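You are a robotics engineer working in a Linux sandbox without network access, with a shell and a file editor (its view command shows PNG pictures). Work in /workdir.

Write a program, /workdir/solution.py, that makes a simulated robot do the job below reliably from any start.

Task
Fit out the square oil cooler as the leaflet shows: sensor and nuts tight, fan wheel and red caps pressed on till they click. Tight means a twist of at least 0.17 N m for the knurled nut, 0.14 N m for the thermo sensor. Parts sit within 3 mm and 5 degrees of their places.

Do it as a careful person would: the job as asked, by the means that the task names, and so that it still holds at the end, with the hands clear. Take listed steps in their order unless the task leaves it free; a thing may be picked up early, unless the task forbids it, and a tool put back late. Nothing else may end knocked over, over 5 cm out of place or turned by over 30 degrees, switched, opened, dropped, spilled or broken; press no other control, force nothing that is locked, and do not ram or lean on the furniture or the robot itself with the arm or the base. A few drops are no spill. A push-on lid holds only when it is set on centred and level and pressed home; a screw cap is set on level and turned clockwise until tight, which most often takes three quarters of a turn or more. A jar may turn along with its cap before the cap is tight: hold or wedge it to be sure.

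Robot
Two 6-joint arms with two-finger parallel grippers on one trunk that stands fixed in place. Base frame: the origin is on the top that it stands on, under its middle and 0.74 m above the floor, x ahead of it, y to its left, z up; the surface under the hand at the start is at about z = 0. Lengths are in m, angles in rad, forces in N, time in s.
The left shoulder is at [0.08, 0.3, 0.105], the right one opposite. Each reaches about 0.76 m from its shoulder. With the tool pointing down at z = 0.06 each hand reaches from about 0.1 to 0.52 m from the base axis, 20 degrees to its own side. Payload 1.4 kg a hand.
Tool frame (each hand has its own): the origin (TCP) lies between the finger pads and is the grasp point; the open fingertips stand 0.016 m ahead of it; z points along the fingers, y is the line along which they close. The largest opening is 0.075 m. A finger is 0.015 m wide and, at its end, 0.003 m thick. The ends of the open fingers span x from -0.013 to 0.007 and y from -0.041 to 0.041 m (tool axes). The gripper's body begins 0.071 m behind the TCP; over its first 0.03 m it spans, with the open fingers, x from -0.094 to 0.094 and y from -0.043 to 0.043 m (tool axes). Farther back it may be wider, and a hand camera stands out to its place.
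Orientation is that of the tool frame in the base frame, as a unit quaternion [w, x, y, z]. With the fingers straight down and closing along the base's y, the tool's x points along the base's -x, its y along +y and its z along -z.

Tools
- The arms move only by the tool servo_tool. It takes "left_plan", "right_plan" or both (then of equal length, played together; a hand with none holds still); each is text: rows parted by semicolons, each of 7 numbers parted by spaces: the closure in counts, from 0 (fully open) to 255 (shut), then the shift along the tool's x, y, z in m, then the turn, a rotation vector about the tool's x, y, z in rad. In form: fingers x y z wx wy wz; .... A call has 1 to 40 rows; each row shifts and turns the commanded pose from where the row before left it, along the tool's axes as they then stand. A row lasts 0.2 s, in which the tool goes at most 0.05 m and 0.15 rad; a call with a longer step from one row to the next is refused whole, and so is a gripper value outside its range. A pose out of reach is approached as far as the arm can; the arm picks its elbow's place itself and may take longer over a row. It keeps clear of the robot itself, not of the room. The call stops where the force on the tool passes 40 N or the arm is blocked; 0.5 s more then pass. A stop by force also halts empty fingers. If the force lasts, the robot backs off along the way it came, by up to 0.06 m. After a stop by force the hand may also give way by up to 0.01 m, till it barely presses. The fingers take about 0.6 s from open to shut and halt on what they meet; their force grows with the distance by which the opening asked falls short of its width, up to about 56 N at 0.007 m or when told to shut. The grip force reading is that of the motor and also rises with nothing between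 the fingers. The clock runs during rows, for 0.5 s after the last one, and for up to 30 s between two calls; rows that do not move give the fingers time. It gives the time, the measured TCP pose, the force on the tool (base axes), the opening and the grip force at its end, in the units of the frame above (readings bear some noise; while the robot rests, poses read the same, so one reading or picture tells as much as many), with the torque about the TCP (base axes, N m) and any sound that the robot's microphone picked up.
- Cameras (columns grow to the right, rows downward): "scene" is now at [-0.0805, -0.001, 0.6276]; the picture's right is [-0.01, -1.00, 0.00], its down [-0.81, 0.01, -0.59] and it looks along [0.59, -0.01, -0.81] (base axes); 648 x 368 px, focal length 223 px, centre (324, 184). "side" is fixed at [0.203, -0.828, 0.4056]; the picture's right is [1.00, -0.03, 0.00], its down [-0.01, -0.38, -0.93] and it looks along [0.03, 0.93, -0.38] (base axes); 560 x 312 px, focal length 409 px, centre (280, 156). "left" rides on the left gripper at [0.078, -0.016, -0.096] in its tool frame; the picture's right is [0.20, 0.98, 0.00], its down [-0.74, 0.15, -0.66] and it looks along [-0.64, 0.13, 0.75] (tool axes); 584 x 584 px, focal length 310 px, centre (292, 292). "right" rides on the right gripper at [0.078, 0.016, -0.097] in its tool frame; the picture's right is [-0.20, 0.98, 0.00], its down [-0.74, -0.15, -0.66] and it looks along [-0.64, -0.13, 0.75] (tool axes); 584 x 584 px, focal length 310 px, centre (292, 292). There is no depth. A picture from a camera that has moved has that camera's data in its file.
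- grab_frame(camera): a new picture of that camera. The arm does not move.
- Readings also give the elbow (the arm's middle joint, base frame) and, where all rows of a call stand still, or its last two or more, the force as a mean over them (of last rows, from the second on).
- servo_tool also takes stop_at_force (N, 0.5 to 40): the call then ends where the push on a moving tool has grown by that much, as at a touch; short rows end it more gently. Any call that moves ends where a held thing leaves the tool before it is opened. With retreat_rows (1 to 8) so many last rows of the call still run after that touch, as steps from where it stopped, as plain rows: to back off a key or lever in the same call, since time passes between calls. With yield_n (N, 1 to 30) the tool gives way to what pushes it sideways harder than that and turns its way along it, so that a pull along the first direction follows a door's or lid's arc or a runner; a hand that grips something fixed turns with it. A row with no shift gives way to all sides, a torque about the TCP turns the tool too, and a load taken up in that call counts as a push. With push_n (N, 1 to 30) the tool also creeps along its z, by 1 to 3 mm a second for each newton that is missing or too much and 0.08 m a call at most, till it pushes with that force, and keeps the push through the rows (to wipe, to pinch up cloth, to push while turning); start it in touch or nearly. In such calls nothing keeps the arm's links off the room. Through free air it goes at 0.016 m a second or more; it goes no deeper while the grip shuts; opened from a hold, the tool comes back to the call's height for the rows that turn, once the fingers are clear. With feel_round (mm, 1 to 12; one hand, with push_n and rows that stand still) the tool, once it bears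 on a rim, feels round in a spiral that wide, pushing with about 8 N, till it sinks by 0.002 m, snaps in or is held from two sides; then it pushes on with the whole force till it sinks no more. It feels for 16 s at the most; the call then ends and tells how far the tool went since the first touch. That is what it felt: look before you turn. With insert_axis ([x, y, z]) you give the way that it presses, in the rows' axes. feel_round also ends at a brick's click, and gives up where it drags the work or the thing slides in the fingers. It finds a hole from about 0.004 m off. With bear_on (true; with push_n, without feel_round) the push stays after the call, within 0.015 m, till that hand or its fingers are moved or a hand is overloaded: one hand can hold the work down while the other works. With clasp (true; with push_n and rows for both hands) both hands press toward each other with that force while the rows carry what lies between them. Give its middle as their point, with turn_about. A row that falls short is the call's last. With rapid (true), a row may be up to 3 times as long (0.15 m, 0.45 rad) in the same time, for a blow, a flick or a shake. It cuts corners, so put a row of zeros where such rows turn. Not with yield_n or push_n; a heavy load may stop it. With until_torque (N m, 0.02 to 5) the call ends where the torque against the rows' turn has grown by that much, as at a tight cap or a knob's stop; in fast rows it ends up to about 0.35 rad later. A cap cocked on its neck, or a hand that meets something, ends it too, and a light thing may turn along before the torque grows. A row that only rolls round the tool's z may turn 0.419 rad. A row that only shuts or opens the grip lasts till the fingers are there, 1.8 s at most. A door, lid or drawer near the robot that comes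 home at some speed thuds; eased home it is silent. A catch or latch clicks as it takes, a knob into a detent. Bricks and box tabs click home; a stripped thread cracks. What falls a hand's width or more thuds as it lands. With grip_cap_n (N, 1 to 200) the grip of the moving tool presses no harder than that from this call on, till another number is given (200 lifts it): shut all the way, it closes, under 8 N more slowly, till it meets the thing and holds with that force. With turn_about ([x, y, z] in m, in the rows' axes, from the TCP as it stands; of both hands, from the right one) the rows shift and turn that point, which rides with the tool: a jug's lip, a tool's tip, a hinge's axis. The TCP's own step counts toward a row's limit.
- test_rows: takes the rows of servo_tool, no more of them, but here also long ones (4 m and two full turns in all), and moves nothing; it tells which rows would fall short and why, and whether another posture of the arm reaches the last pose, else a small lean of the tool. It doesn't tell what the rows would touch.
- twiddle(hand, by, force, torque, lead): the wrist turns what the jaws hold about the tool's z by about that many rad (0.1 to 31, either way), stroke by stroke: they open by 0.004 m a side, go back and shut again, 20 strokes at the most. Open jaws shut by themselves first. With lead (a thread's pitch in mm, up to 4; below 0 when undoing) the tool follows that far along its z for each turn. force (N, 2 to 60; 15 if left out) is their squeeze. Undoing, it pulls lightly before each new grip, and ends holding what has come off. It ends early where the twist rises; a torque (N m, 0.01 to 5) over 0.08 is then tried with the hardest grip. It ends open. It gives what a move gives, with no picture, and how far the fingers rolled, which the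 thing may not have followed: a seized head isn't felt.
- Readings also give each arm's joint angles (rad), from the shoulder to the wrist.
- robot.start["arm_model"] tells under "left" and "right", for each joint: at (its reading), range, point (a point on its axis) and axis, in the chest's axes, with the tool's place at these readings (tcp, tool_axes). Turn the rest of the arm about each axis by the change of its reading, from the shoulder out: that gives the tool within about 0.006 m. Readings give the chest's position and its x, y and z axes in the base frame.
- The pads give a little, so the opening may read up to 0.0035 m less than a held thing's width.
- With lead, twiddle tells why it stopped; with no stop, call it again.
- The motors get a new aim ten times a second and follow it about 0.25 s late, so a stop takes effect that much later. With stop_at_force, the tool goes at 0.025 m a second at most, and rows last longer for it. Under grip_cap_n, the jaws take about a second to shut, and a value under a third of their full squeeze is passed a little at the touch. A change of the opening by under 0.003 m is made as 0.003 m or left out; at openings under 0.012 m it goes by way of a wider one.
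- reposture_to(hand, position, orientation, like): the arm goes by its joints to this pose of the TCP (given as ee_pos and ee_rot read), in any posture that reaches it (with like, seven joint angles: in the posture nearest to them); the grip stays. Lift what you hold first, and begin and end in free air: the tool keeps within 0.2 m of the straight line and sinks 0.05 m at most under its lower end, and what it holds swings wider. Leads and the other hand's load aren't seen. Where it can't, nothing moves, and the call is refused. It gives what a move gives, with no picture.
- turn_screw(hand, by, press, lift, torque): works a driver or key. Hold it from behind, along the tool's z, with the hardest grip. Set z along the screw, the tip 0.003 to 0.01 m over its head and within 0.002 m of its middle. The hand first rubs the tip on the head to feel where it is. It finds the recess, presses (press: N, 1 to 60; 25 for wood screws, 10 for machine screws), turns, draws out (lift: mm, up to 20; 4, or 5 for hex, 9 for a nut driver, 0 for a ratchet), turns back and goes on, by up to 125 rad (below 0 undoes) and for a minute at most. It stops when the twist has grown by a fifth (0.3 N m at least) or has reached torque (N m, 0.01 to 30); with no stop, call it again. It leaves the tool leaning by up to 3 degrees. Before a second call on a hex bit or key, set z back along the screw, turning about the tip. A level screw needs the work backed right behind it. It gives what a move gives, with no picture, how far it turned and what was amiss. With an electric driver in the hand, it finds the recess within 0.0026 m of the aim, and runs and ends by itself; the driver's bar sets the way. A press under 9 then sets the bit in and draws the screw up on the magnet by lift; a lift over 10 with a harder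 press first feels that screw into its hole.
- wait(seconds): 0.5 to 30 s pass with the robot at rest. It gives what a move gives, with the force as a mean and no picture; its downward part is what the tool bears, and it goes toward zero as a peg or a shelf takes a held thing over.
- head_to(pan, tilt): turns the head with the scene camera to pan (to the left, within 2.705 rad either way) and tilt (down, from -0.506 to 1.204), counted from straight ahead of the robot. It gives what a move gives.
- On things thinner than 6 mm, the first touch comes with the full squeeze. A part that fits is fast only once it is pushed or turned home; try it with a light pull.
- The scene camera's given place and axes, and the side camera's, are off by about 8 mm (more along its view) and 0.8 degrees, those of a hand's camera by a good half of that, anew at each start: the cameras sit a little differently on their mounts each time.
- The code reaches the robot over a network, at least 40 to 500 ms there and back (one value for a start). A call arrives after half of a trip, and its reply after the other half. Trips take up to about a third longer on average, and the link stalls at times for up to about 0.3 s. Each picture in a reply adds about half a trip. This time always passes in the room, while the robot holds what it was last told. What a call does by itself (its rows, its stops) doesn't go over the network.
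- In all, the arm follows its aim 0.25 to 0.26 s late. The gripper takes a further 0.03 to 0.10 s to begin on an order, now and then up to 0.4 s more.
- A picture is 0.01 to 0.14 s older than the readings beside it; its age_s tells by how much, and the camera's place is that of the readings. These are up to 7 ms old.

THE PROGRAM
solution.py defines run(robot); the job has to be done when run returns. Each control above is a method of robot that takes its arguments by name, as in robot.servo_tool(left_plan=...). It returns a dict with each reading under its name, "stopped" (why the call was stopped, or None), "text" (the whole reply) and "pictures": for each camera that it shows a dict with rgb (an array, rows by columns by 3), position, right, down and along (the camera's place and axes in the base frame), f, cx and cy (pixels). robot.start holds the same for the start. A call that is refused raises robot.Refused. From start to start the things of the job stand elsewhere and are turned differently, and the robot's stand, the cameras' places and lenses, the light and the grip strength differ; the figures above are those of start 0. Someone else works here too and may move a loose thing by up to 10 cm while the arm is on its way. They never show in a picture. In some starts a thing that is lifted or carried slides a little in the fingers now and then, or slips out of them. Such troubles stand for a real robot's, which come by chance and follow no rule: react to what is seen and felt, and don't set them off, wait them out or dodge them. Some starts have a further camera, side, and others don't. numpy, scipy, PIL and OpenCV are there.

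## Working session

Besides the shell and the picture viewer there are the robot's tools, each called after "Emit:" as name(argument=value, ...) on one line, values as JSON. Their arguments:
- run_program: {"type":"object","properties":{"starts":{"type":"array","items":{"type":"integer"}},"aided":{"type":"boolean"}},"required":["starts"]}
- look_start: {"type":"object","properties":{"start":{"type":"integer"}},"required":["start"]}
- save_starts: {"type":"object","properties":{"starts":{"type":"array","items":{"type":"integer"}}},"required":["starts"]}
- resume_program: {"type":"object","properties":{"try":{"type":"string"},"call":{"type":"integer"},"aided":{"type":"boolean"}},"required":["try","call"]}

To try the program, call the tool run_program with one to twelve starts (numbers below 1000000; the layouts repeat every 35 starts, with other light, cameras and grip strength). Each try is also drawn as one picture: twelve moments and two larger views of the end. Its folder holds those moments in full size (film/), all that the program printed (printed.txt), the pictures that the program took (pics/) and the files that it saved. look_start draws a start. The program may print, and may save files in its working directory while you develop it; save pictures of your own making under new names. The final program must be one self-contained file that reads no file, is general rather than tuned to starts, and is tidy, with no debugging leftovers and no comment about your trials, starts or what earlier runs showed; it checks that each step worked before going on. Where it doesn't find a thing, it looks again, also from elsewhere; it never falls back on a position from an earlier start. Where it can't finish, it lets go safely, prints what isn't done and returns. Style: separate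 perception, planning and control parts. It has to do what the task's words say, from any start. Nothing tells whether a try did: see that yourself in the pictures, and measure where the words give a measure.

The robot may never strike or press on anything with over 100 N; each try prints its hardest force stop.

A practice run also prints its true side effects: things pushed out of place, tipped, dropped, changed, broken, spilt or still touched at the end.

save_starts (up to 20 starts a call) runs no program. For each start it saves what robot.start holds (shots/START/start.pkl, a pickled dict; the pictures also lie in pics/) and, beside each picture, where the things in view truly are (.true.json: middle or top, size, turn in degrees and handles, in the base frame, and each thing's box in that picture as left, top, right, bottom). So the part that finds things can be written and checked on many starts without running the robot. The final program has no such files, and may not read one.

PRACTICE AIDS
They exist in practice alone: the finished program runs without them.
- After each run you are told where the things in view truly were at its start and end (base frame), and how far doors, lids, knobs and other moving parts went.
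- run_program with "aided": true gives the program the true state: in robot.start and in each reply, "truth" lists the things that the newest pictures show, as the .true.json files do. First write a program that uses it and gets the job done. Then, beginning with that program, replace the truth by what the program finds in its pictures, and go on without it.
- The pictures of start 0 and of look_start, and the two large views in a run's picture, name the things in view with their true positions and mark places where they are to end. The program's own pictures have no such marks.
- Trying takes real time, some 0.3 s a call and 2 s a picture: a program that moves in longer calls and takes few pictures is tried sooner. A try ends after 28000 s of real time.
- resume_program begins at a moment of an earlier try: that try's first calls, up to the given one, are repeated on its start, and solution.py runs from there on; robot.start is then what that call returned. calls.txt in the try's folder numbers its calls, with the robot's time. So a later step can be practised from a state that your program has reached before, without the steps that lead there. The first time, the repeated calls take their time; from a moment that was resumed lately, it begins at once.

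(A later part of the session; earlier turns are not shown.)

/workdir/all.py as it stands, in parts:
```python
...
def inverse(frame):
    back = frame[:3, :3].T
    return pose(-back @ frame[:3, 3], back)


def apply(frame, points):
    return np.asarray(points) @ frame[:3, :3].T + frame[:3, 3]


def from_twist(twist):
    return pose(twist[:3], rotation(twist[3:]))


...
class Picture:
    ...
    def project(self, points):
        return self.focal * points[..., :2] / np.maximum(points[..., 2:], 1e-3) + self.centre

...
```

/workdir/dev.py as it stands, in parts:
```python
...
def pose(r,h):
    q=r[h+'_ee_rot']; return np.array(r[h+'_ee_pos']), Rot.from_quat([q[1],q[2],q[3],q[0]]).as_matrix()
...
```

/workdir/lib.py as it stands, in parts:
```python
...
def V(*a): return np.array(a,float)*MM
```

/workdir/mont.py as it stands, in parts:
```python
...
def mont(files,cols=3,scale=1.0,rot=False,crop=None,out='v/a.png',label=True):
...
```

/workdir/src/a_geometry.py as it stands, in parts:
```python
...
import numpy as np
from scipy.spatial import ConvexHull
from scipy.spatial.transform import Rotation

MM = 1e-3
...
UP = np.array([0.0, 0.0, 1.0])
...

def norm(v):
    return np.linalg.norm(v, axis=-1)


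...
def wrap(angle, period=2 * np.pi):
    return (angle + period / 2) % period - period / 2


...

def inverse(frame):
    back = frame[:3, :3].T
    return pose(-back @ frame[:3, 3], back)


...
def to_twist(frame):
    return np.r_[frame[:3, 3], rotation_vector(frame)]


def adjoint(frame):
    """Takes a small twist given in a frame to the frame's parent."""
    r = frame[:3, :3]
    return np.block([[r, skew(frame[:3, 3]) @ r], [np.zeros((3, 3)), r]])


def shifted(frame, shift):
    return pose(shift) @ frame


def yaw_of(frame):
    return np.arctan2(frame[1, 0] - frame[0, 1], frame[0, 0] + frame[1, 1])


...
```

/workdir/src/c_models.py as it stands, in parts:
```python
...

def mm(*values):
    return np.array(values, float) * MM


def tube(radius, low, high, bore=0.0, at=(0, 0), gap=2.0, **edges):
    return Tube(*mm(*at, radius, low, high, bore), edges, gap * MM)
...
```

```bash
cd /workdir && cat dims1.py dims4.py fing1.py room1.py; ls runs runs/*/ | head -60; python -c "
import json
t=json.load(open('shots/0/'+[f for f in __import__('os').listdir('shots/0') if f.endswith('true.json')][0])) if any(f.endswith('true.json') for f in __import__('os').listdir('shots/0')) else None
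print(t)"; ls shots/0 shots/0/pics
```

```text
from lib import *
def rough(w):
    out=[]
    for s in(1,-1):
        out.append(Block(np.array([[2,-1,18],[-8,-1,18],[2,5,18],[-8,5,18],[5,-1,-60],[5,28,-56],[-62,-1,-60],[-62,28,-60],[5,28,-90],[5,-1,-90]])*[1,s,1]*MM+[0,s*w/2,0]))
    out.append(Block(np.array(list(itertools.product((-80,0),(-50,50),(-68,-120))))*MM))
    return out
CAM=None
def make(d,v=None):
    S=[]
    for i in range(10):
        y=(i-4.5)*d['pitch'];S.append(Rod(V(-84,y,d['tz']),V(84,y,d['tz']),d['tr']*MM,1,7*MM))
    for s in(1,-1):
        for t in(1,-1):
            S.append(Tube(*V(s*d['sx'],t*d['sx'],d['sr'],d['h'],d['st']),edges=dict(s=0),gap=4*MM))
        S.append(Tube(*V(s*d['px'],-d['py'],d['pr'],d['fz'],d['pz'],d['pb']),edges=dict(t=0,h=-1,s=0)))
        S.append(Tube(*V(s*d['px'],-d['py'],d['fr'],d['H'],d['fz']),edges=dict(t=0,f=0)))
        S.append(Line(V(s*d['ex'],-s*80,d['ez']),V(s*d['ex'],s*80,d['ez'])))
        S.append(Line(V(s*86,s*d['ey'],d['h']),V(-s*86,s*d['ey'],d['h'])))
        for t in(1,-1): S.append(Line(V(t*94,s*d['ty'],d['ez']),V(t*132,s*d['ty'],d['ez'])))
        S.append(Line(V(s*d['cx'],-s*60,d['cz']),V(s*d['cx'],s*60,d['cz']),-1,2*MM))
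    S.append(Tube(*V(d['bx'],d['by'],d['br'],d['H'],d['bz'],d['bb']),edges=dict(t=0,h=-1,f=0)))
    c=[V(d['l0'],d['m0'],d['H']),V(d['l1'],d['m0'],d['H']),V(d['l1'],d['m1'],d['H']),V(d['l0'],d['m1'],d['H'])]
    S+=[Line(c[i],c[(i+1)%4],0,3*MM) for i in range(4)]
    return S
d=dict(pitch=13.5,tz=44,tr=1.7,sx=73,sr=3,h=46,st=134,px=113,py=42,pr=10,fz=52,pz=68,pb=7,fr=15,H=48,ex=137,ez=47,ey=85,ty=85,cx=88,cz=47,bx=113,by=40,br=14,bz=58,bb=7,l0=-129,l1=-99,m0=10,m1=60)
if __name__=='__main__':
    views=[]
    for s in(1,6,10):
        L=pickle.load(open(f'runs/005_start{s}/log.pkl','rb'))
        t=L[0]['start']['truth'][0];W=upright(*t['centre'][:2],0,t['yaw']*DEG)
        for l in L:
            if l['kind']=='pic' and l['tag']=='cooler':
                p=Picture(l['pic']);g=inverse(p.read_pose)@W;A=adjoint(inverse(g))
                v=dict(pic=p,guess=g,cov=A@spread(*[.006]*3,*[2.5*DEG]*3)@A.T,covers=[(rough(l['w']),inverse(p.read_pose)@pose(*l['pose']))],s=s,q=l['q'],W=W,tool=pose(*l['pose']))
                f=fit_outline(p,make(d),g,v['cov'],v['covers']);v['twist']=to_twist(inverse(g)@f.frame);views.append(v);v['fit']=f
    print(np.array([v['fit'].support for v in views]))
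    good=[v for v in views if v['fit'].support>.4]
    d=fit_dims(make,d,good,[k for k in d if k not in('st','sx','H')])
    for v in views:
        v['fit']=fit_outline(v['pic'],make(d),v['guess'],v['cov'],v['covers']);v['twist']=to_twist(inverse(v['guess'])@v['fit'].frame)
    print(np.array([v['fit'].support for v in views]))
    pickle.dump((d,views),open('dims1.pkl','wb'))
    mont([draw(v['pic'],[(make(d),v['fit'].frame,v['covers'])],1.6)[:560] for v in views[2::20]],2)
from lib import *
from dims1 import rough
def shroud(d,v=None):
    S=[tube(d['R'],0,60,d['Ri'],gap=4,t=0,h=0,f=-1,i=1,s=-1),tube(d['c'],0,d['cz'],d['ci'],t=0,h=0,f=-1),tube(d['ci'],0,5)]
    for c in CORNERS:
        S.append(tube(d['b'],d['b0'],d['b1'],d['bi'],c,t=0,h=-1,s=-1,f=-1))
        u=np.array(c)/norm(np.array(c));n=np.array([-u[1],u[0]])
        S.append(Block([mm(*(u*r+n*t),z) for r in(69,93) for t in(-2,2) for z in(0,60)]))
        S.append(Rod(mm(*u*30,d['sz']),mm(*u*64,d['sz']),d['sr']*MM,-1,3*MM))
    return S
views=[]
for run in('004_start0','005_start1','005_start6','005_start10'):
    for l in pickle.load(open(f'runs/{run}/log.pkl','rb')):
        if l['kind']=='pic' and l['tag']=='shroud':
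            t=[t for t in l['truth'] if 'shroud' in t['name']][0];W=upright(*t['centre'][:2],0,t['yaw']*DEG)
            p=Picture(l['pic']);g=inverse(p.read_pose)@W;A=adjoint(inverse(g))
            views.append(dict(pic=p,guess=g,cov=A@spread(*[.006]*3,*[2.5*DEG]*3)@A.T,covers=[(rough(l['w']),inverse(p.read_pose)@pose(*l['pose']))]))
d=dict(R=70,Ri=66,c=28,ci=25,cz=16,b=8.5,b0=0,b1=60,bi=4,sz=2,sr=4)
for it in range(2):
    for v in views:
        v['fit']=fit_outline(v['pic'],shroud(d),v['guess'],v['cov'],v['covers']);v['twist']=to_twist(inverse(v['guess'])@v['fit'].frame)
    print(np.array([v['fit'].support for v in views]))
    d=fit_dims(shroud,d,views,list(d),(4,3,2,1.5,1,.8),verbose=False)
mont([draw(v['pic'],[(shroud(d),v['fit'].frame,v['covers'])],1.6,.5)[:640] for v in views[1::3][:2]],2)
from lib import *
MOUNT=dict(left=from_twist(V(78.3,-16.35,-96.8,-599.4,-488.1,1303.7)),right=from_twist(V(78.3,16.35,-96.8,-515.0,-632.3,1689.8)))
def make(d,v):
    chain=[(d['x0'],d['y0'],-50),(d['x1'],d['y1'],-32),(d['x2'],d['y2'],-13),(d['x2b'],d['y2b'],0),(d['x3'],d['y3'],16),(d['x3'],d['y4'],16),(d['x4'],d['y4'],15),(d['x5'],d['y5'],2),(d['x6'],d['y6'],-12),(d['x7'],d['y7'],-36)]
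    S=[]
    for s in(1,-1):
        c=np.array(chain)*MM*[1,s,1]+[0,s*v['w']/2,0];c=c[::s]
        S+=[Line(a,b,-1,2.5*MM) for a,b in zip(c,c[1:])]
    return S
d=dict(x0=5,y0=23.5,x1=5,y1=15.5,x2=5,y2=7,x2b=4.5,y2b=4.7,x3=4,y3=2,x4=-4,x5=-16,x6=-27,x7=-43,y4=0,y5=0,y6=0,y7=0)
views=[]
for s in range(40):
    st=pickle.load(open(f'shots/{s}/start.pkl','rb'))
    for h in MOUNT:
        g=inverse(MOUNT[h]);A=adjoint(MOUNT[h])
        v=dict(pic=Picture(st['pictures'][h]),guess=g,cov=A@spread(*[.003]*3,*[.2*DEG]*3)@A.T,covers=[],w=st[h+'_width'],s=s,h=h)
        f=v['fit']=fit_outline(v['pic'],make(d,v),g,v['cov']);v['twist']=to_twist(inverse(g)@f.frame);views.append(v)
d=fit_dims(make,d,views,list(d),(2.5,2,1.5,1,.8,.8,.7),verbose=False)
E=np.array([to_twist(inverse(MOUNT[v['h']])@inverse(v['fit'].frame))/np.repeat([MM,DEG],3) for v in views])
print(E[::2].mean(0),E[1::2].mean(0),E.std(0));print(E[[2,12,20]]);print(np.sort([v['fit'].support for v in views])[[0,1,2,3,10,40,70]])
mont([draw(v['pic'],[(make(d,v),v['fit'].frame)],2)[400:860,60:1100] for v in views[12:14]],2,.8)
from lib import *
def room(d,v=None):
    S=chain([(d['x0'],-900,0),(d['x0'],0,0),(d['x1'],0,0),(d['x1'],-250,0)],-1,15)
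    for k in'ab':
        x,y0,y1,xt,zt=[d[k+n] for n in('x','y0','y1','xt','zt')]
        S+=chain([(x,y0,3),(x,y1,3),(xt,y1,zt),(xt,y0,zt)],1,15,True)
        S.append(Block(mm(*[(a+2,b,c) for b in(y0,y1) for a,c in((x,0),(xt,zt-2),(xt,0))])))
    S+=chain([(d['sx1'],d['sy'],d['sz']),(d['sx0'],d['sy'],d['sz']),(d['sx0'],d['sy']+250,d['sz'])],0,15)
    S+=chain([(d['sx1'],d['sy'],d['sz2']),(d['sx0'],d['sy'],d['sz2'])],0,15)
    S+=chain([(d['t0'],d['u0'],25),(d['t0'],d['u1'],25),(d['t1'],d['u1'],25),(d['t1'],d['u0'],25)],-1,10,True)
    return S
d=dict(x0=-60,x1=740,ax=540,ay0=-270,ay1=-690,axt=680,azt=260,bx=500,by0=-890,by1=-1310,bxt=640,bzt=260,sx0=90,sx1=600,sy=50,sz=195,sz2=175,t0=220,t1=340,u0=-910,u1=-1010)
views=[];YL={0:.55,6:.6,16:.55,26:.95,8:.65,29:.75,35:.55}
for s,y in YL.items():
    p=Picture(pickle.load(open(f'shots/{s}/start.pkl','rb'))['pictures']['scene'])
    g=inverse(p.read_pose)@upright(0,y);A=adjoint(inverse(g))
    views.append(dict(pic=p,guess=g,cov=A@spread(*[.006]*3,*[.6*DEG]*3)@A.T,covers=[]))
for it in range(3):
    for v in views:
        v['fit']=fit_outline(v['pic'],room(d),v['guess'],v['cov'],v['covers']);v['twist']=to_twist(inverse(v['guess'])@v['fit'].frame)
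    d=fit_dims(room,d,views,[k for k in d if k!='sx1'],(5,4,3,2,1.5,1,.8)[it:],sig=30,verbose=False)
    if it==0:
        views=[];ys=[]
        for s in range(40):
            p=Picture(pickle.load(open(f'shots/{s}/start.pkl','rb'))['pictures']['scene']);F=[]
            for y in np.arange(.45,1.05,.1):
                g=inverse(p.read_pose)@upright(0,y);A=adjoint(inverse(g));C=A@spread(*[.006]*3,*[.6*DEG]*3)@A.T
                F.append(fit_outline(p,room(d),g,C+spread(.01,.03,0,0,0,0)))
            f=max(F,key=lambda f:f.support);y=(p.read_pose@f.frame@upright(.3,-.6))[1,3]+.6;ys.append((y,f.support,(p.read_pose@f.frame@upright(.3,-.6))[0,3]-.3))
            g=inverse(p.read_pose)@upright(0,y);A=adjoint(inverse(g));views.append(dict(pic=p,guess=g,cov=A@spread(*[.006]*3,*[.6*DEG]*3)@A.T+spread(0,.01,0,0,0,0),covers=[]))
        print(np.array(ys).T)
print(np.array([v['fit'].support for v in views]))
mont([draw(v['pic'],[(room(d),v['fit'].frame,v['covers'])],1.4,.7) for v in (views[0],views[3],views[9],views[26])],2)
runs:
003_start0
004_start0
005_start1
005_start10
005_start6
006_start14
007_start16

runs/003_start0/:
calls.txt
film
film.png
pics
printed.txt
solution.py

runs/004_start0/:
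calls.txt
film
film.png
log.pkl
pics
printed.txt
solution.py

runs/005_start1/:
calls.txt
film
film.png
log.pkl
out.txt
pics
printed.txt
solution.py

runs/005_start10/:
calls.txt
film
film.png
log.pkl
out.txt
pics
printed.txt
solution.py

runs/005_start6/:
calls.txt
film
film.png
log.pkl
out.txt
pics
printed.txt
solution.py

runs/006_start14/:
calls.txt
film
film.png
None
shots/0:
pics
start.pkl

shots/0/pics:
000_left.json
000_left.png
000_left.true.json
000_right.json
000_right.png
000_right.true.json
000_scene.json
000_scene.png
000_scene.true.json
000_side.json
000_side.png
000_side.true.json
```

View /workdir/start0/pics/000_scene.png

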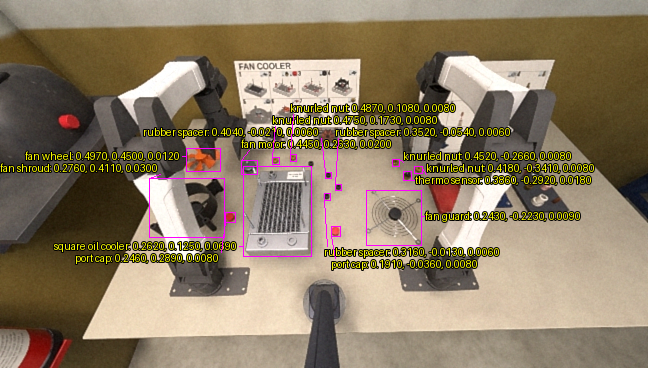

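```bash
cd /workdir && python -c "
import pickle,json
L=pickle.load(open('runs/004_start0/log.pkl','rb'))
print([(i,l['tag'],l['cam']) for i,l in enumerate(L) if l['kind']=='pic'])
print(json.dumps(json.load(open('shots/0/pics/000_scene.true.json')))[:2500])
from mont import mont
import numpy as np
P=[l for l in L if l['kind']=='pic']
seen={}
for l in P: seen.setdefault(l['tag'],[]).append(l)
mont([np.array(v[-1]['pic']['rgb'])[...,::-1] for v in seen.values()],4,.7)
"
```

```text
[(1, 'motor', 'left'), (3, 'motor', 'left'), (5, 'wheel', 'left'), (7, 'wheel', 'left'), (9, 'shroud', 'left'), (11, 'shroud', 'left'), (13, 'shroud', 'left'), (16, 'cap', 'left'), (19, 'cooler', 'left'), (21, 'cooler', 'left'), (23, 'cooler', 'left'), (25, 'cooler', 'left'), (27, 'cooler', 'left'), (29, 'cooler', 'left'), (31, 'cooler', 'left'), (33, 'cooler', 'left'), (35, 'cooler', 'left'), (37, 'cooler', 'left'), (39, 'grip', 'left'), (41, 'grip', 'left'), (43, 'grip', 'left'), (45, 'grip', 'left'), (47, 'grip', 'left'), (50, 'spacer', 'left'), (54, 'sensor', 'right'), (56, 'sensor', 'right'), (59, 'guard', 'right'), (61, 'guard', 'right')]
{"time_s": 0.0, "things": [{"name": "square oil cooler", "centre": [0.262, 0.125, 0.069], "size": [0.276, 0.172, 0.138], "yaw": 180.0, "tilt": 0, "foot_top_z": [0.0, 0.138], "box": [243, 166, 311, 256]}, {"name": "fan shroud", "centre": [0.276, 0.411, 0.03], "size": [0.161, 0.161, 0.06], "yaw": -175.0, "tilt": 0, "foot_top_z": [0.0, 0.06], "box": [149, 178, 224, 237]}, {"name": "fan motor", "centre": [0.445, 0.263, 0.02], "size": [0.048, 0.048, 0.04], "yaw": 154.0, "tilt": 0, "foot_top_z": [0.0, 0.04], "box": [241, 160, 257, 174]}, {"name": "fan guard", "centre": [0.243, -0.223, 0.009], "size": [0.159, 0.159, 0.017], "yaw": 75.0, "tilt": 0, "foot_top_z":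 [0.0, 0.017], "box": [366, 190, 421, 245]}, {"name": "rubber spacer", "centre": [0.459, 0.041, 0.006], "size": [0.02, 0.02, 0.012], "yaw": -30.0, "tilt": 0, "foot_top_z": [0.0, 0.012]}, {"name": "rubber spacer", "centre": [0.352, -0.054, 0.006], "size": [0.02, 0.02, 0.012], "yaw": 100.0, "tilt": 0, "foot_top_z": [0.0, 0.012], "box": [335, 184, 341, 190]}, {"name": "rubber spacer", "centre": [0.316, -0.013, 0.006], "size": [0.02, 0.02, 0.012], "yaw": -168.0, "tilt": 0, "foot_top_z": [0.0, 0.012], "box": [324, 193, 330, 200]}, {"name": "rubber spacer", "centre": [0.404, -0.021, 0.006], "size": [0.02, 0.02, 0.012], "yaw": -141.0, "tilt": 0, "foot_top_z": [0.0, 0.012], "box": [325, 172, 331, 178]}, {"name": "fan wheel", "centre": [0.497, 0.45, 0.012], "size": [0.124, 0.125, 0.024], "yaw": -87.0, "tilt": 0, "foot_top_z": [0.0, 0.024], "box": [186, 148, 220, 171]}, {"name": "knurled nut", "centre": [0.475, 0.173, 0.008], "size": [0.024, 0.024, 0.016], "yaw": -56.0, "tilt": 0, "foot_top_z": [0.0, 0.016], "box": [272, 157, 279, 164]}, {"name": "knurled nut", "centre": [0.418, -0.341, 0.008], "size": [0.024, 0.024, 0.016], "yaw": 57.0, "tilt": 0, "foot_top_z": [0.0, 0.016], "box": [414, 166, 422, 173]}, {"name": "knurled nut", "centre": [0.487, 0.108, 0.008], "size": [0.024, 0.024, 0.016], "yaw": 65.0, "tilt": 0, "foot_top_z": [0.0, 0.016], "box": [290, 154, 296, 161]}, {"name": "knurled nut", "centre": [0.452, -0.266, 0.008], "size": [0.024, 0.024, 0.016], "yaw": -95.0, "tilt": 0, "foot_top_z": [0.0, 0.016], "box": [392, 159, 399, 166]}, {"name": "port cap", "centre": [0.246, 0.289, 0.008], "size": [0.026, 0.026, 0.016], "yaw": -82.0, "tilt": 0, "foot_top_z": [0.0, 0.016], "box": [225, 212, 235, 222]}, {"name": "port cap", "centre": [0.191, -0.036, 0.008], "size": [0.026, 0.026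, 0.016], "yaw": -151.0, "tilt": 0, "
```

View /workdir/v/a.png

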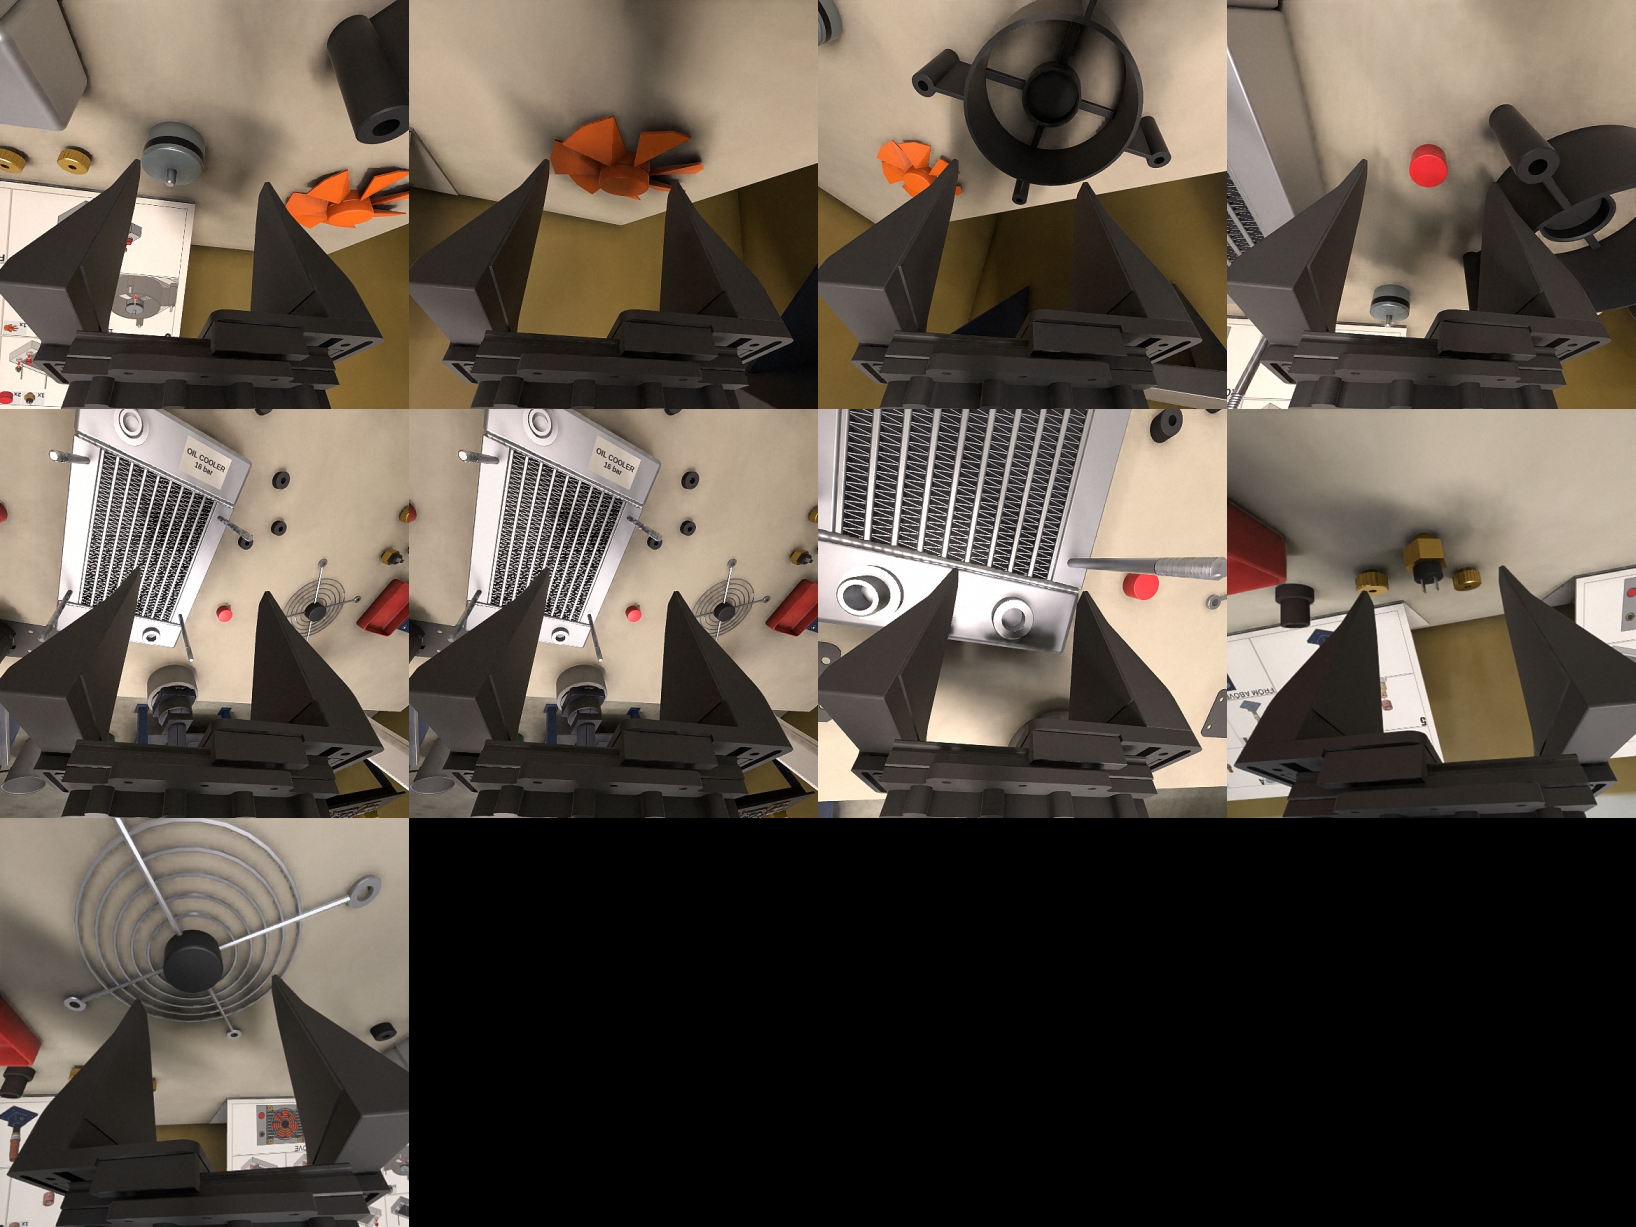

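```bash
cd /workdir && ls runs/004_start0/film | head -20; cat > grip0.py <<'E'
from lib import *
from dev import pose as rp
ims=[]
for s in range(40):
    st=pickle.load(open(f'shots/{s}/start.pkl','rb'))
    if 'side' not in st['pictures']: continue
    p=Picture(st['pictures']['side'])
    h='right' if p.read_pose[1,3]<0 else 'left'
    T=inverse(p.read_pose)@pose(*rp(st,h))
    print(s,p.read_pose[:3,3],p.focal,T[2,3])
    sc=3
    im=cv2.resize(((p.rgb[...,::-1]/255.)**.6*255).astype('u1'),None,fx=sc,fy=sc,interpolation=cv2.INTER_CUBIC)
    for x in range(-100,101,50):
        for z in range(-250,1,50):
            u=(p.project(apply(T,V(x,0,z)))+.5)*sc;cv2.circle(im,tuple(u.astype(int)),2,(0,255,0) if x else (0,0,255),-1)
    u=((p.project(apply(T,V(0,0,-110)))+.5)*sc).astype(int)
    im=np.pad(im,((300,300),(300,300),(0,0)))[u[1]:u[1]+600,u[0]+40:u[0]+560]
    if im.size: ims.append((T[2,3]/p.focal,im))
ims.sort(key=lambda a:a[0])
mont([i for _,i in ims[:6]],3)
E
python grip0.py
```

```text
00_0s.png
01_6s.png
02_14s.png
03_27s.png
04_32s.png
05_40s.png
06_46s.png
07_51s.png
08_57s.png
09_70s.png
10_76s.png
11_79s.png
0 [ 0.203  -0.828   0.4056] 409.4 0.6034965282632487
1 [ 0.2093 -0.7793  0.5263] 379.3 0.6362361825185222
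2 [-0.1094 -0.6636  0.4809] 428.6 0.664170725841277
3 [ 0.0569 -0.0334  1.1344] 330.5 1.0007825067084208
4 [-0.1989 -1.0322  0.5902] 428.6 1.0351162148385424
5 [-0.2109  0.9059  0.4446] 397.4 0.9190023098291238
6 [-0.1685 -1.0643  0.4737] 428.6 0.9945313388817159
7 [-0.1546  1.0115  0.5304] 428.6 0.9863187269277038
8 [-0.2504 -0.5452  0.4773] 428.6 0.7120025860975184
9 [-0.3589 -0.4914  0.477 ] 428.6 0.7707238326064856
10 [ 0.1032 -1.1017  0.4736] 428.6 0.9122320899713142
11 [-0.4993 -0.7595  0.6689] 428.6 1.0913730546781193
12 [-0.1639 -1.0347  0.4718] 428.6 0.9620837502147725
13 [-0.4266 -0.8317  0.6066] 428.6 1.0439947751958578
14 [-0.1928 -0.5975  0.527 ] 408.7 0.7207975984564029
15 [-0.2557 -0.5836  0.4845] 428.6 0.7403657111244217
16 [-0.0269 -0.7854  0.3457] 428.6 0.6641617592991412
17 [-0.2504  0.8674  0.4731] 428.6 0.9263986272733705
18 [-0.2464 -1.0538  0.3786] 428.6 1.0084252941579244
19 [-0.4014 -0.4658  0.4123] 428.6 0.7879821435251638
20 [ 0.1558 -0.8519  0.3297] 428.6 0.6242970637465142
21 [-0.8273 -1.0289  0.6037] 428.6 1.474974121812593
22 [-0.3391 -0.9353  0.611 ] 428.6 1.0579227429323483
23 [-0.4445 -0.7765  0.6848] 428.6 1.0624570482257676
24 [ 0.1131 -0.7875  0.3941] 428.6 0.6064836560565704
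25 [ 0.1878 -0.7915  0.3603] 428.6 0.5560615075322414
26 [-0.1678 -0.6432  0.4002] 428.6 0.6535518605477192
27 [-0.3964 -0.4687  0.4874] 428.6 0.8030829328810828
28 [-0.2137  0.9866  0.4927] 418.0 0.9881798977877905
29 [-0.2611 -0.5022  0.539 ] 428.6 0.7239449333213571
30 [-0.2863 -0.5188  0.4915] 428.6 0.7262132504297761
31 [-0.0745 -0.7186  0.3385] 420.1 0.6272359415570845
32 [-0.0895 -1.0966  0.381 ] 428.6 0.9485465386234808
33 [-0.3194 -0.5314  0.4092] 428.6 0.7386809944442397
34 [-0.2449 -0.9966  0.3835] 428.6 0.9514571049801073
35 [ 0.1511 -0.8296  0.3717] 428.6 0.6084399609511096
36 [-0.2945 -1.0245  0.3827] 428.6 1.0158033151914005
37 [-0.2038 -0.6402  0.3767] 428.6 0.6774376958165166
38 [ 0.1729 -1.1171  0.4892] 428.6 0.9024443615379577
39 [-0.2447 -1.0253  0.543 ] 428.6 1.0362506691600548
```

View /workdir/v/a.png

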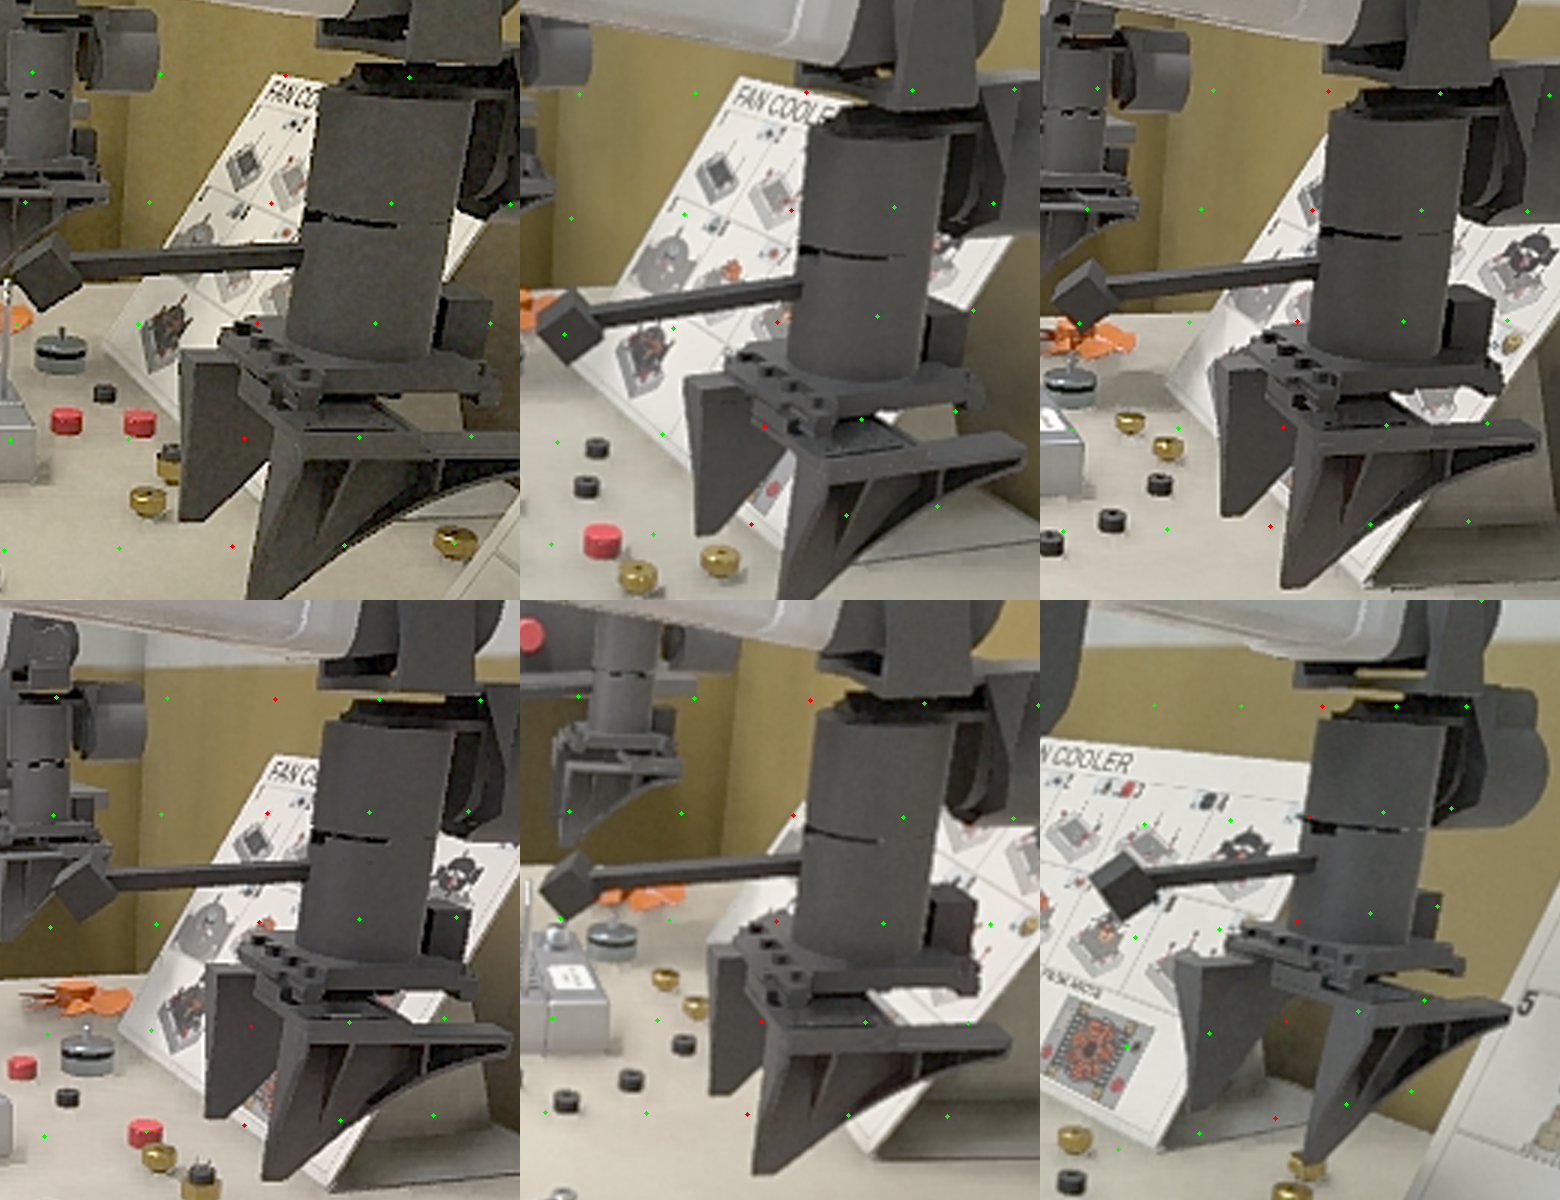

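```bash
cd /workdir && python - <<'E'
s=open('src/a_geometry.py').read()
s=s.replace("from scipy.spatial import ConvexHull\n","from scipy.linalg import block_diag\nfrom scipy.sparse.csgraph import dijkstra\nfrom scipy.spatial import ConvexHull\n")
s=s.replace('''def norm(v):''','''def mm(*values):
    return np.array(values, float) * MM


def norm(v):''')
s=s.replace('''def inverse(frame):''','''def turned(axis, angles):
    """Poses turned about the x, y or z axis (0, 1, 2), one for each angle."""
    a, b = (axis + 1) % 3, (axis + 2) % 3
    out = np.tile(np.eye(4), np.shape(angles) + (1, 1))
    out[..., a, a] = out[..., b, b] = np.cos(angles)
    out[..., b, a], out[..., a, b] = np.sin(angles), -np.sin(angles)
    return out


def inverse(frame):''')
s=s.replace('''def yaw_of(frame):''','''def raised(frame, height):
    return shifted(frame, UP * height)


def yaw_of(frame):''')
open('src/a_geometry.py','w').write(s)
s=open('src/c_models.py').read()
s=s.replace('''def mm(*values):
    return np.array(values, float) * MM


''','')
open('src/c_models.py','w').write(s)
E
cat > src/a_kinematics.py <<'E'
# ======================================================================================
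# Kinematics: angles are swing, shoulder, elbow, wrist pitch, wrist yaw and roll, all zero
# with the upper arm upright and the hand stretched ahead. Arrays of postures are allowed.
# ======================================================================================

BASES = {"left": mm(60, 300, 105), "right": mm(60, -300, 105)}
LINKS = mm((20, 0, 0), (0, 0, 264), (245, 0, 60), (74, 0, 0), (0, 0, 0), (166.3, 0, -44))
AXES = (2, 1, 1, 1, 2, 0)
LOWEST = np.array([-2.5, -1.536, -1.536, -1.536, -1.536, -2.059])
HIGHEST = np.array([2.5, 2.059, 1.483, 1.536, 1.536, 2.059])
FINGERS_AHEAD = turned(1, np.pi / 2)
FINGERS_DOWN = turned(1, np.pi)


def link_frames(side, angles):
    """The frames of the six links, each at its joint, and that of the tool."""
    frames, frame = [], pose(BASES[side])
    for index, (axis, link) in enumerate(zip(AXES, LINKS)):
        frames.append(frame @ turned(axis, angles[..., index]))
        frame = frames[-1] @ pose(link)
    return frames + [frame @ FINGERS_AHEAD]


def tool_pose(side, angles):
    return link_frames(side, angles)[-1]


def joint_twists(side, angles):
    return np.array([adjoint(frame)[:, 3 + axis] for frame, axis in zip(link_frames(side, angles), AXES)]).T


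def joint_angles(side, tool):
    """The posture for a pose of the tool; not a number where the arm is too short."""
    out, upper, fore, wrist = LINKS[:4, 0] + 1j * LINKS[:4, 2]
    hand = tool @ inverse(pose(LINKS[5]) @ FINGERS_AHEAD)
    place = hand[..., :3, 3] - BASES[side]
    swing = np.arctan2(place[..., 1], place[..., 0])
    hand = turned(2, -swing) @ hand
    dip = wrap(np.arctan2(-hand[..., 2, 0], hand[..., 0, 0]) - np.pi / 2) + np.pi / 2
    span = norm(place[..., :2]) + 1j * place[..., 2] - out - wrist * np.exp(-1j * dip)
    with np.errstate(invalid="ignore"):
        bend = np.arccos((abs(upper) ** 2 + abs(span) ** 2 - abs(fore) ** 2) / (2 * abs(upper * span)))
        shoulder = np.pi / 2 - np.angle(span) - bend
        slant = -np.angle((span - upper * np.exp(-1j * shoulder)) / fore)
    return np.stack([swing, shoulder, slant - shoulder, dip - slant, np.arcsin(hand[..., 1, 0].clip(-1, 1)),
                     np.arctan2(-hand[..., 1, 2], hand[..., 1, 1])], -1)


def joint_room(angles):
    """How far the posture is from the nearest end stop."""
    return np.nan_to_num(np.minimum(angles - LOWEST, HIGHEST - angles).min(-1), nan=-1.0)


E
cat > t1.py <<'E'
from lib import *
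from dev import pose as rp
import kin
for run in('004_start0','005_start6'):
  L=pickle.load(open(f'runs/{run}/log.pkl','rb'))
  for h in('left','right'):
    D=[];P=[]
    for l in L:
        if l['kind']=='move' and l['h']==h:
            a=(l['q']-[0,0,np.pi/2,0,np.pi/2,0])*([-1,1,1,1,1,-1] if h=='left' else [1,1,1,1,-1,1])
            T=pose(*rp(l['r'],h));D.append(joint_angles(h,T)-a);P.append(to_twist(inverse(T)@tool_pose(h,a)))
    if D: print(h,np.mean(D,0)*1e3,np.std(D,0)*1e3,np.mean(P,0)*1e3,np.std(P,0)*1e3)
print([l for l in L if l['kind']=='move'][3]['r'])
print({k:v for k,v in [l for l in L if l['kind']=='pic'][3]['pic'].items() if k!='rgb'})
E
python t1.py
```

```text
left [-0.0014  0.1327 -0.6265  0.4957 -0.2944 -0.0263] [0.8832 1.258  1.3852 1.5959 0.8631 1.2107] [ 0.0547  0.0705  0.0951 -0.2845  0.7099  0.0466] [0.1895 0.198  0.2274 1.2834 1.026  1.1675]
right [ 0.2161  0.2946  0.295  -0.1018 -0.0802  0.2137] [0.9344 1.1155 0.4625 1.133  0.8854 0.4709] [-0.1004 -0.027  -0.0816  0.0137 -0.479  -0.0122] [0.2567 0.2106 0.121  0.8282 1.7797 1.3255]
left [-0.0914  0.0385 -0.3507  0.2718 -0.1     0.132 ] [1.0601 0.9277 1.0552 1.1622 1.1011 1.4004] [-0.0111 -0.0071  0.0794  0.0526 -0.1532 -0.2205] [0.2719 0.2136 0.2433 1.0267 1.2121 1.1736]
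{'stopped': None, 'text': "time: 12.5\nleft_ee_pos: [0.2942, 0.1438, 0.19]\nleft_ee_rot: [0.212, 0.548, 0.808, -0.026]\nleft_wrist_force: [2.2, -0.4, 1.1]\nleft_mean force: [1.85, -0.74, 1.91]\nleft_ft_torque: [0.02, 0.07, 0.01]\nleft_width: 0.0751\nleft_grip_force: 0.0\nleft_joint angles: [0.653, -0.19, 0.0, 1.759, 1.143, 1.546, -0.532]\nleft_elbow: [0.0359, 0.3179, 0.3639]\nright_ee_pos: [0.3947, -0.2953, 0.1253]\nright_ee_rot: [-0.011, 0.0, 1.0, 0.004]\nright_wrist_force: [1.1, 0.1, 0.5]\nright_mean force: [0.0, 0.16, -0.1]\nright_ft_torque: [0.01, 0.01, 0.01]\nright_width: 0.0751\nright_grip_force: 0.0\nright_joint angles: [0.009, 0.442, 0.0, 1.286, 1.436, 1.562, 0.01]\nright_elbow: [0.1927, -0.2991, 0.3442]\nleft joints allow a turn about the tool's z of: [1.571, -2.793]\nchest position: [-0.0, -0.0, 0.1048]\nchest axes: [[1.0, 0.0, 0.0], [0.0, 1.0, 0.0], [0.0, 0.0, 1.0]]\nhead pan, tilt: [0.298, 0.955]", 'time': 12.5, 'left_ee_pos': [0.2942, 0.1438, 0.19], 'left_ee_rot': [0.212, 0.548, 0.808, -0.026], 'left_wrist_force': [2.2, -0.4, 1.1], 'left_mean force': [1.85, -0.74, 1.91], 'left_ft_torque': [0.02, 0.07, 0.01], 'left_width': 0.0751, 'left_grip_force': 0.0, 'left_joint angles': [0.653, -0.19, 0.0, 1.759, 1.143, 1.546, -0.532], 'left_elbow': [0.0359, 0.3179, 0.3639], 'right_ee_pos': [0.3947, -0.2953, 0.1253], 'right_ee_rot': [-0.011, 0.0, 1.0, 0.004], 'right_wrist_force': [1.1, 0.1, 0.5], 'right_mean force': [0.0, 0.16, -0.1], 'right_ft_torque': [0.01, 0.01, 0.01], 'right_width': 0.0751, 'right_grip_force': 0.0, 'right_joint angles': [0.009, 0.442, 0.0, 1.286, 1.436, 1.562, 0.01], 'right_elbow': [0.1927, -0.2991, 0.3442], "left joints allow a turn about the tool's z of": [1.571, -2.793], 'chest position': [-0.0, -0.0, 0.1048], 'chest axes': [[1.0, 0.0, 0.0], [0.0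, 1.0, 0.0], [0.0, 0.0, 1.0]], 'head pan, tilt': [0.298, 0.955], 'truth': [{'name': 'square oil cooler', 'centre': [0.289, 0.125, 0.069], 'size': [0.276, 0.172, 0.138], 'yaw': -83.0, 'tilt': 0, 'foot_top_z': [0.0, 0.138]}, {'name': 'fan shroud', 'centre': [0.225, 0.427, 0.03], 'size': [0.161, 0.161, 0.06], 'yaw': -180.0, 'tilt': 0, 'foot_top_z': [0.0, 0.06]}, {'name': 'fan motor', 'centre': [0.484, 0.361, 0.02], 'size': [0.048, 0.048, 0.04], 'yaw': 133.0, 'tilt': 0, 'foot_top_z': [0.0, 0.04]}, {'name': 'fan guard', 'centre': [0.239, -0.177, 0.009], 'size': [0.159, 0.159, 0.017], 'yaw': -83.0, 'tilt': 0, 'foot_top_z': [0.0, 0.017]}, {'name': 'rubber spacer', 'centre': [0.48, 0.012, 0.006], 'size': [0.02, 0.02, 0.012], 'yaw': -68.0, 'tilt': 0, 'foot_top_z': [0.0, 0.012]}, {'name': 'rubber spacer', 'centre': [0.498, 0.073, 0.006], 'size': [0.02, 0.02, 0.012], 'yaw': -55.0, 'tilt': 0, 'foot_top_z': [0.0, 0.012]}, {'name': 'rubber spacer', 'centre': [0.521, -0.218, 0.006], 'size': [0.02, 0.02, 0.012], 'yaw': 9.0, 'tilt': 0, 'foot_top_z': [0.0, 0.012]}, {'name': 'rubber spacer', 'centre': [0.419, -0.121, 0.006], 'size': [0.02, 0.02, 0.012], 'yaw': -81.0, 'tilt': 0, 'foot_top_z': [0.0, 0.012]}, {'name': 'fan wheel', 'centre': [0.488, 0.498, 0.012], 'size': [0.124, 0.125, 0.024], 'yaw': -119.0, 'tilt': 0, 'foot_top_z': [0.0, 0.024]}, {'name': 'knurled nut', 'centre': [0.616, -0.176, 0.008], 'size': [0.024, 0.024, 0.016], 'yaw': -107.0, 'tilt': 0, 'foot_top_z': [0.0, 0.016]}, {'name': 'knurled nut', 'centre': [0.486, -0.17, 0.008], 'size': [0.024, 0.024, 0.016], 'yaw': 94.0, 'tilt': 0, 'foot_top_z': [0.0, 0.016]}, {'name': 'knurled nut', 'centre': [0.42, -0.279, 0.008], 'size': [0.024, 0.024, 0.016], 'yaw': -159.0, 'tilt': 0, 'foot_top_z': [0.0, 0.016]}, {'name': 'knurled nut', 'centre':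 [0.474, -0.127, 0.008], 'size': [0.024, 0.024, 0.016], 'yaw': 171.0, 'tilt': 0, 'foot_top_z': [0.0, 0.016]}, {'name': 'port cap', 'centre': [0.454, 0.257, 0.008], 'size': [0.026, 0.026, 0.016], 'yaw': 124.0, 'tilt': 0, 'foot_top_z': [0.0, 0.016]}, {'name': 'port cap', 'centre': [0.341, 0.378, 0.008], 'size': [0.026, 0.026, 0.016], 'yaw': 120.0, 'tilt': 0, 'foot_top_z': [0.0, 0.016]}, {'name': 'thermo sensor', 'centre': [0.619, -0.245, 0.018], 'size': [0.023, 0.027, 0.035], 'yaw': 152.0, 'tilt': 0, 'foot_top_z': [0.0, 0.035]}]}
{'position': array([0.2622, 0.0642, 0.2814]), 'right': array([-0.6326,  0.5189, -0.5751]), 'down': array([0.1839, 0.8218, 0.5393]), 'along': array([ 0.7523,  0.2354, -0.6153]), 'f': 310.3, 'cx': 292.0, 'cy': 292.0, 'age_s': 0.033}
```

```bash
cd /workdir && cat > t1.py <<'E'
from lib import *
M=from_twist(V(78.3,-16.35,-96.8,-599.4,-488.1,1303.7))
for run in('005_start1','005_start6','005_start10'):
  L=pickle.load(open(f'runs/{run}/log.pkl','rb'))
  D=[]
  for l in L:
        if l['kind']=='pic' and l['cam']=='left':
            a=(l['q']-[0,0,np.pi/2,0,np.pi/2,0])*[-1,1,1,1,1,-1]
            A=tool_pose('left',a);B=pose(*l['pose']);C=Picture(l['pic']).read_pose@inverse(M)
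            D.append([to_twist(inverse(x)@y)*1e3 for x,y in((A,B),(A,C),(B,C))])
  D=np.array(D);print(D.mean(0),1.48*np.median(abs(D-np.median(D,0)),0),D.std(0),sep='\n')
E
python t1.py
```

```text
[[ 0.   -0.03 -0.05  0.32  0.02 -0.31]
 [-0.02  0.09 -0.09 -0.36 -0.31 -1.11]
 [-0.02  0.12 -0.04 -0.68 -0.33 -0.8 ]]
[[0.25 0.28 0.22 0.79 0.9  1.4 ]
 [0.4  0.39 0.17 0.94 1.06 0.86]
 [0.15 0.25 0.12 0.77 0.9  1.03]]
[[0.24 0.27 0.21 1.   0.92 1.34]
 [0.29 0.34 0.23 0.92 0.84 0.81]
 [0.21 0.23 0.14 0.79 0.98 0.87]]
[[-0.    0.03 -0.08 -0.01  0.11  0.21]
 [-0.1   0.42 -0.28 -0.4   0.41 -0.42]
 [-0.1   0.39 -0.2  -0.4   0.3  -0.63]]
[[0.24 0.19 0.3  1.08 1.06 1.35]
 [0.36 0.29 0.25 0.72 0.81 0.93]
 [0.49 0.29 0.18 1.19 0.63 0.89]]
[[0.28 0.2  0.24 1.07 1.19 1.2 ]
 [0.45 0.36 0.27 0.81 1.11 0.88]
 [0.39 0.35 0.18 1.1  0.9  0.83]]
[[-0.02  0.03 -0.08 -0.13 -0.39  0.03]
 [ 0.    0.15 -0.17 -0.26  0.06 -0.14]
 [ 0.03  0.12 -0.09 -0.12  0.45 -0.17]]
[[0.22 0.25 0.25 1.   0.64 1.23]
 [0.32 0.39 0.23 0.83 0.91 0.96]
 [0.26 0.3  0.15 0.82 0.92 0.99]]
[[0.21 0.23 0.22 1.2  1.03 1.07]
 [0.33 0.35 0.2  1.   0.84 0.76]
 [0.29 0.31 0.15 0.77 0.91 0.84]]
```

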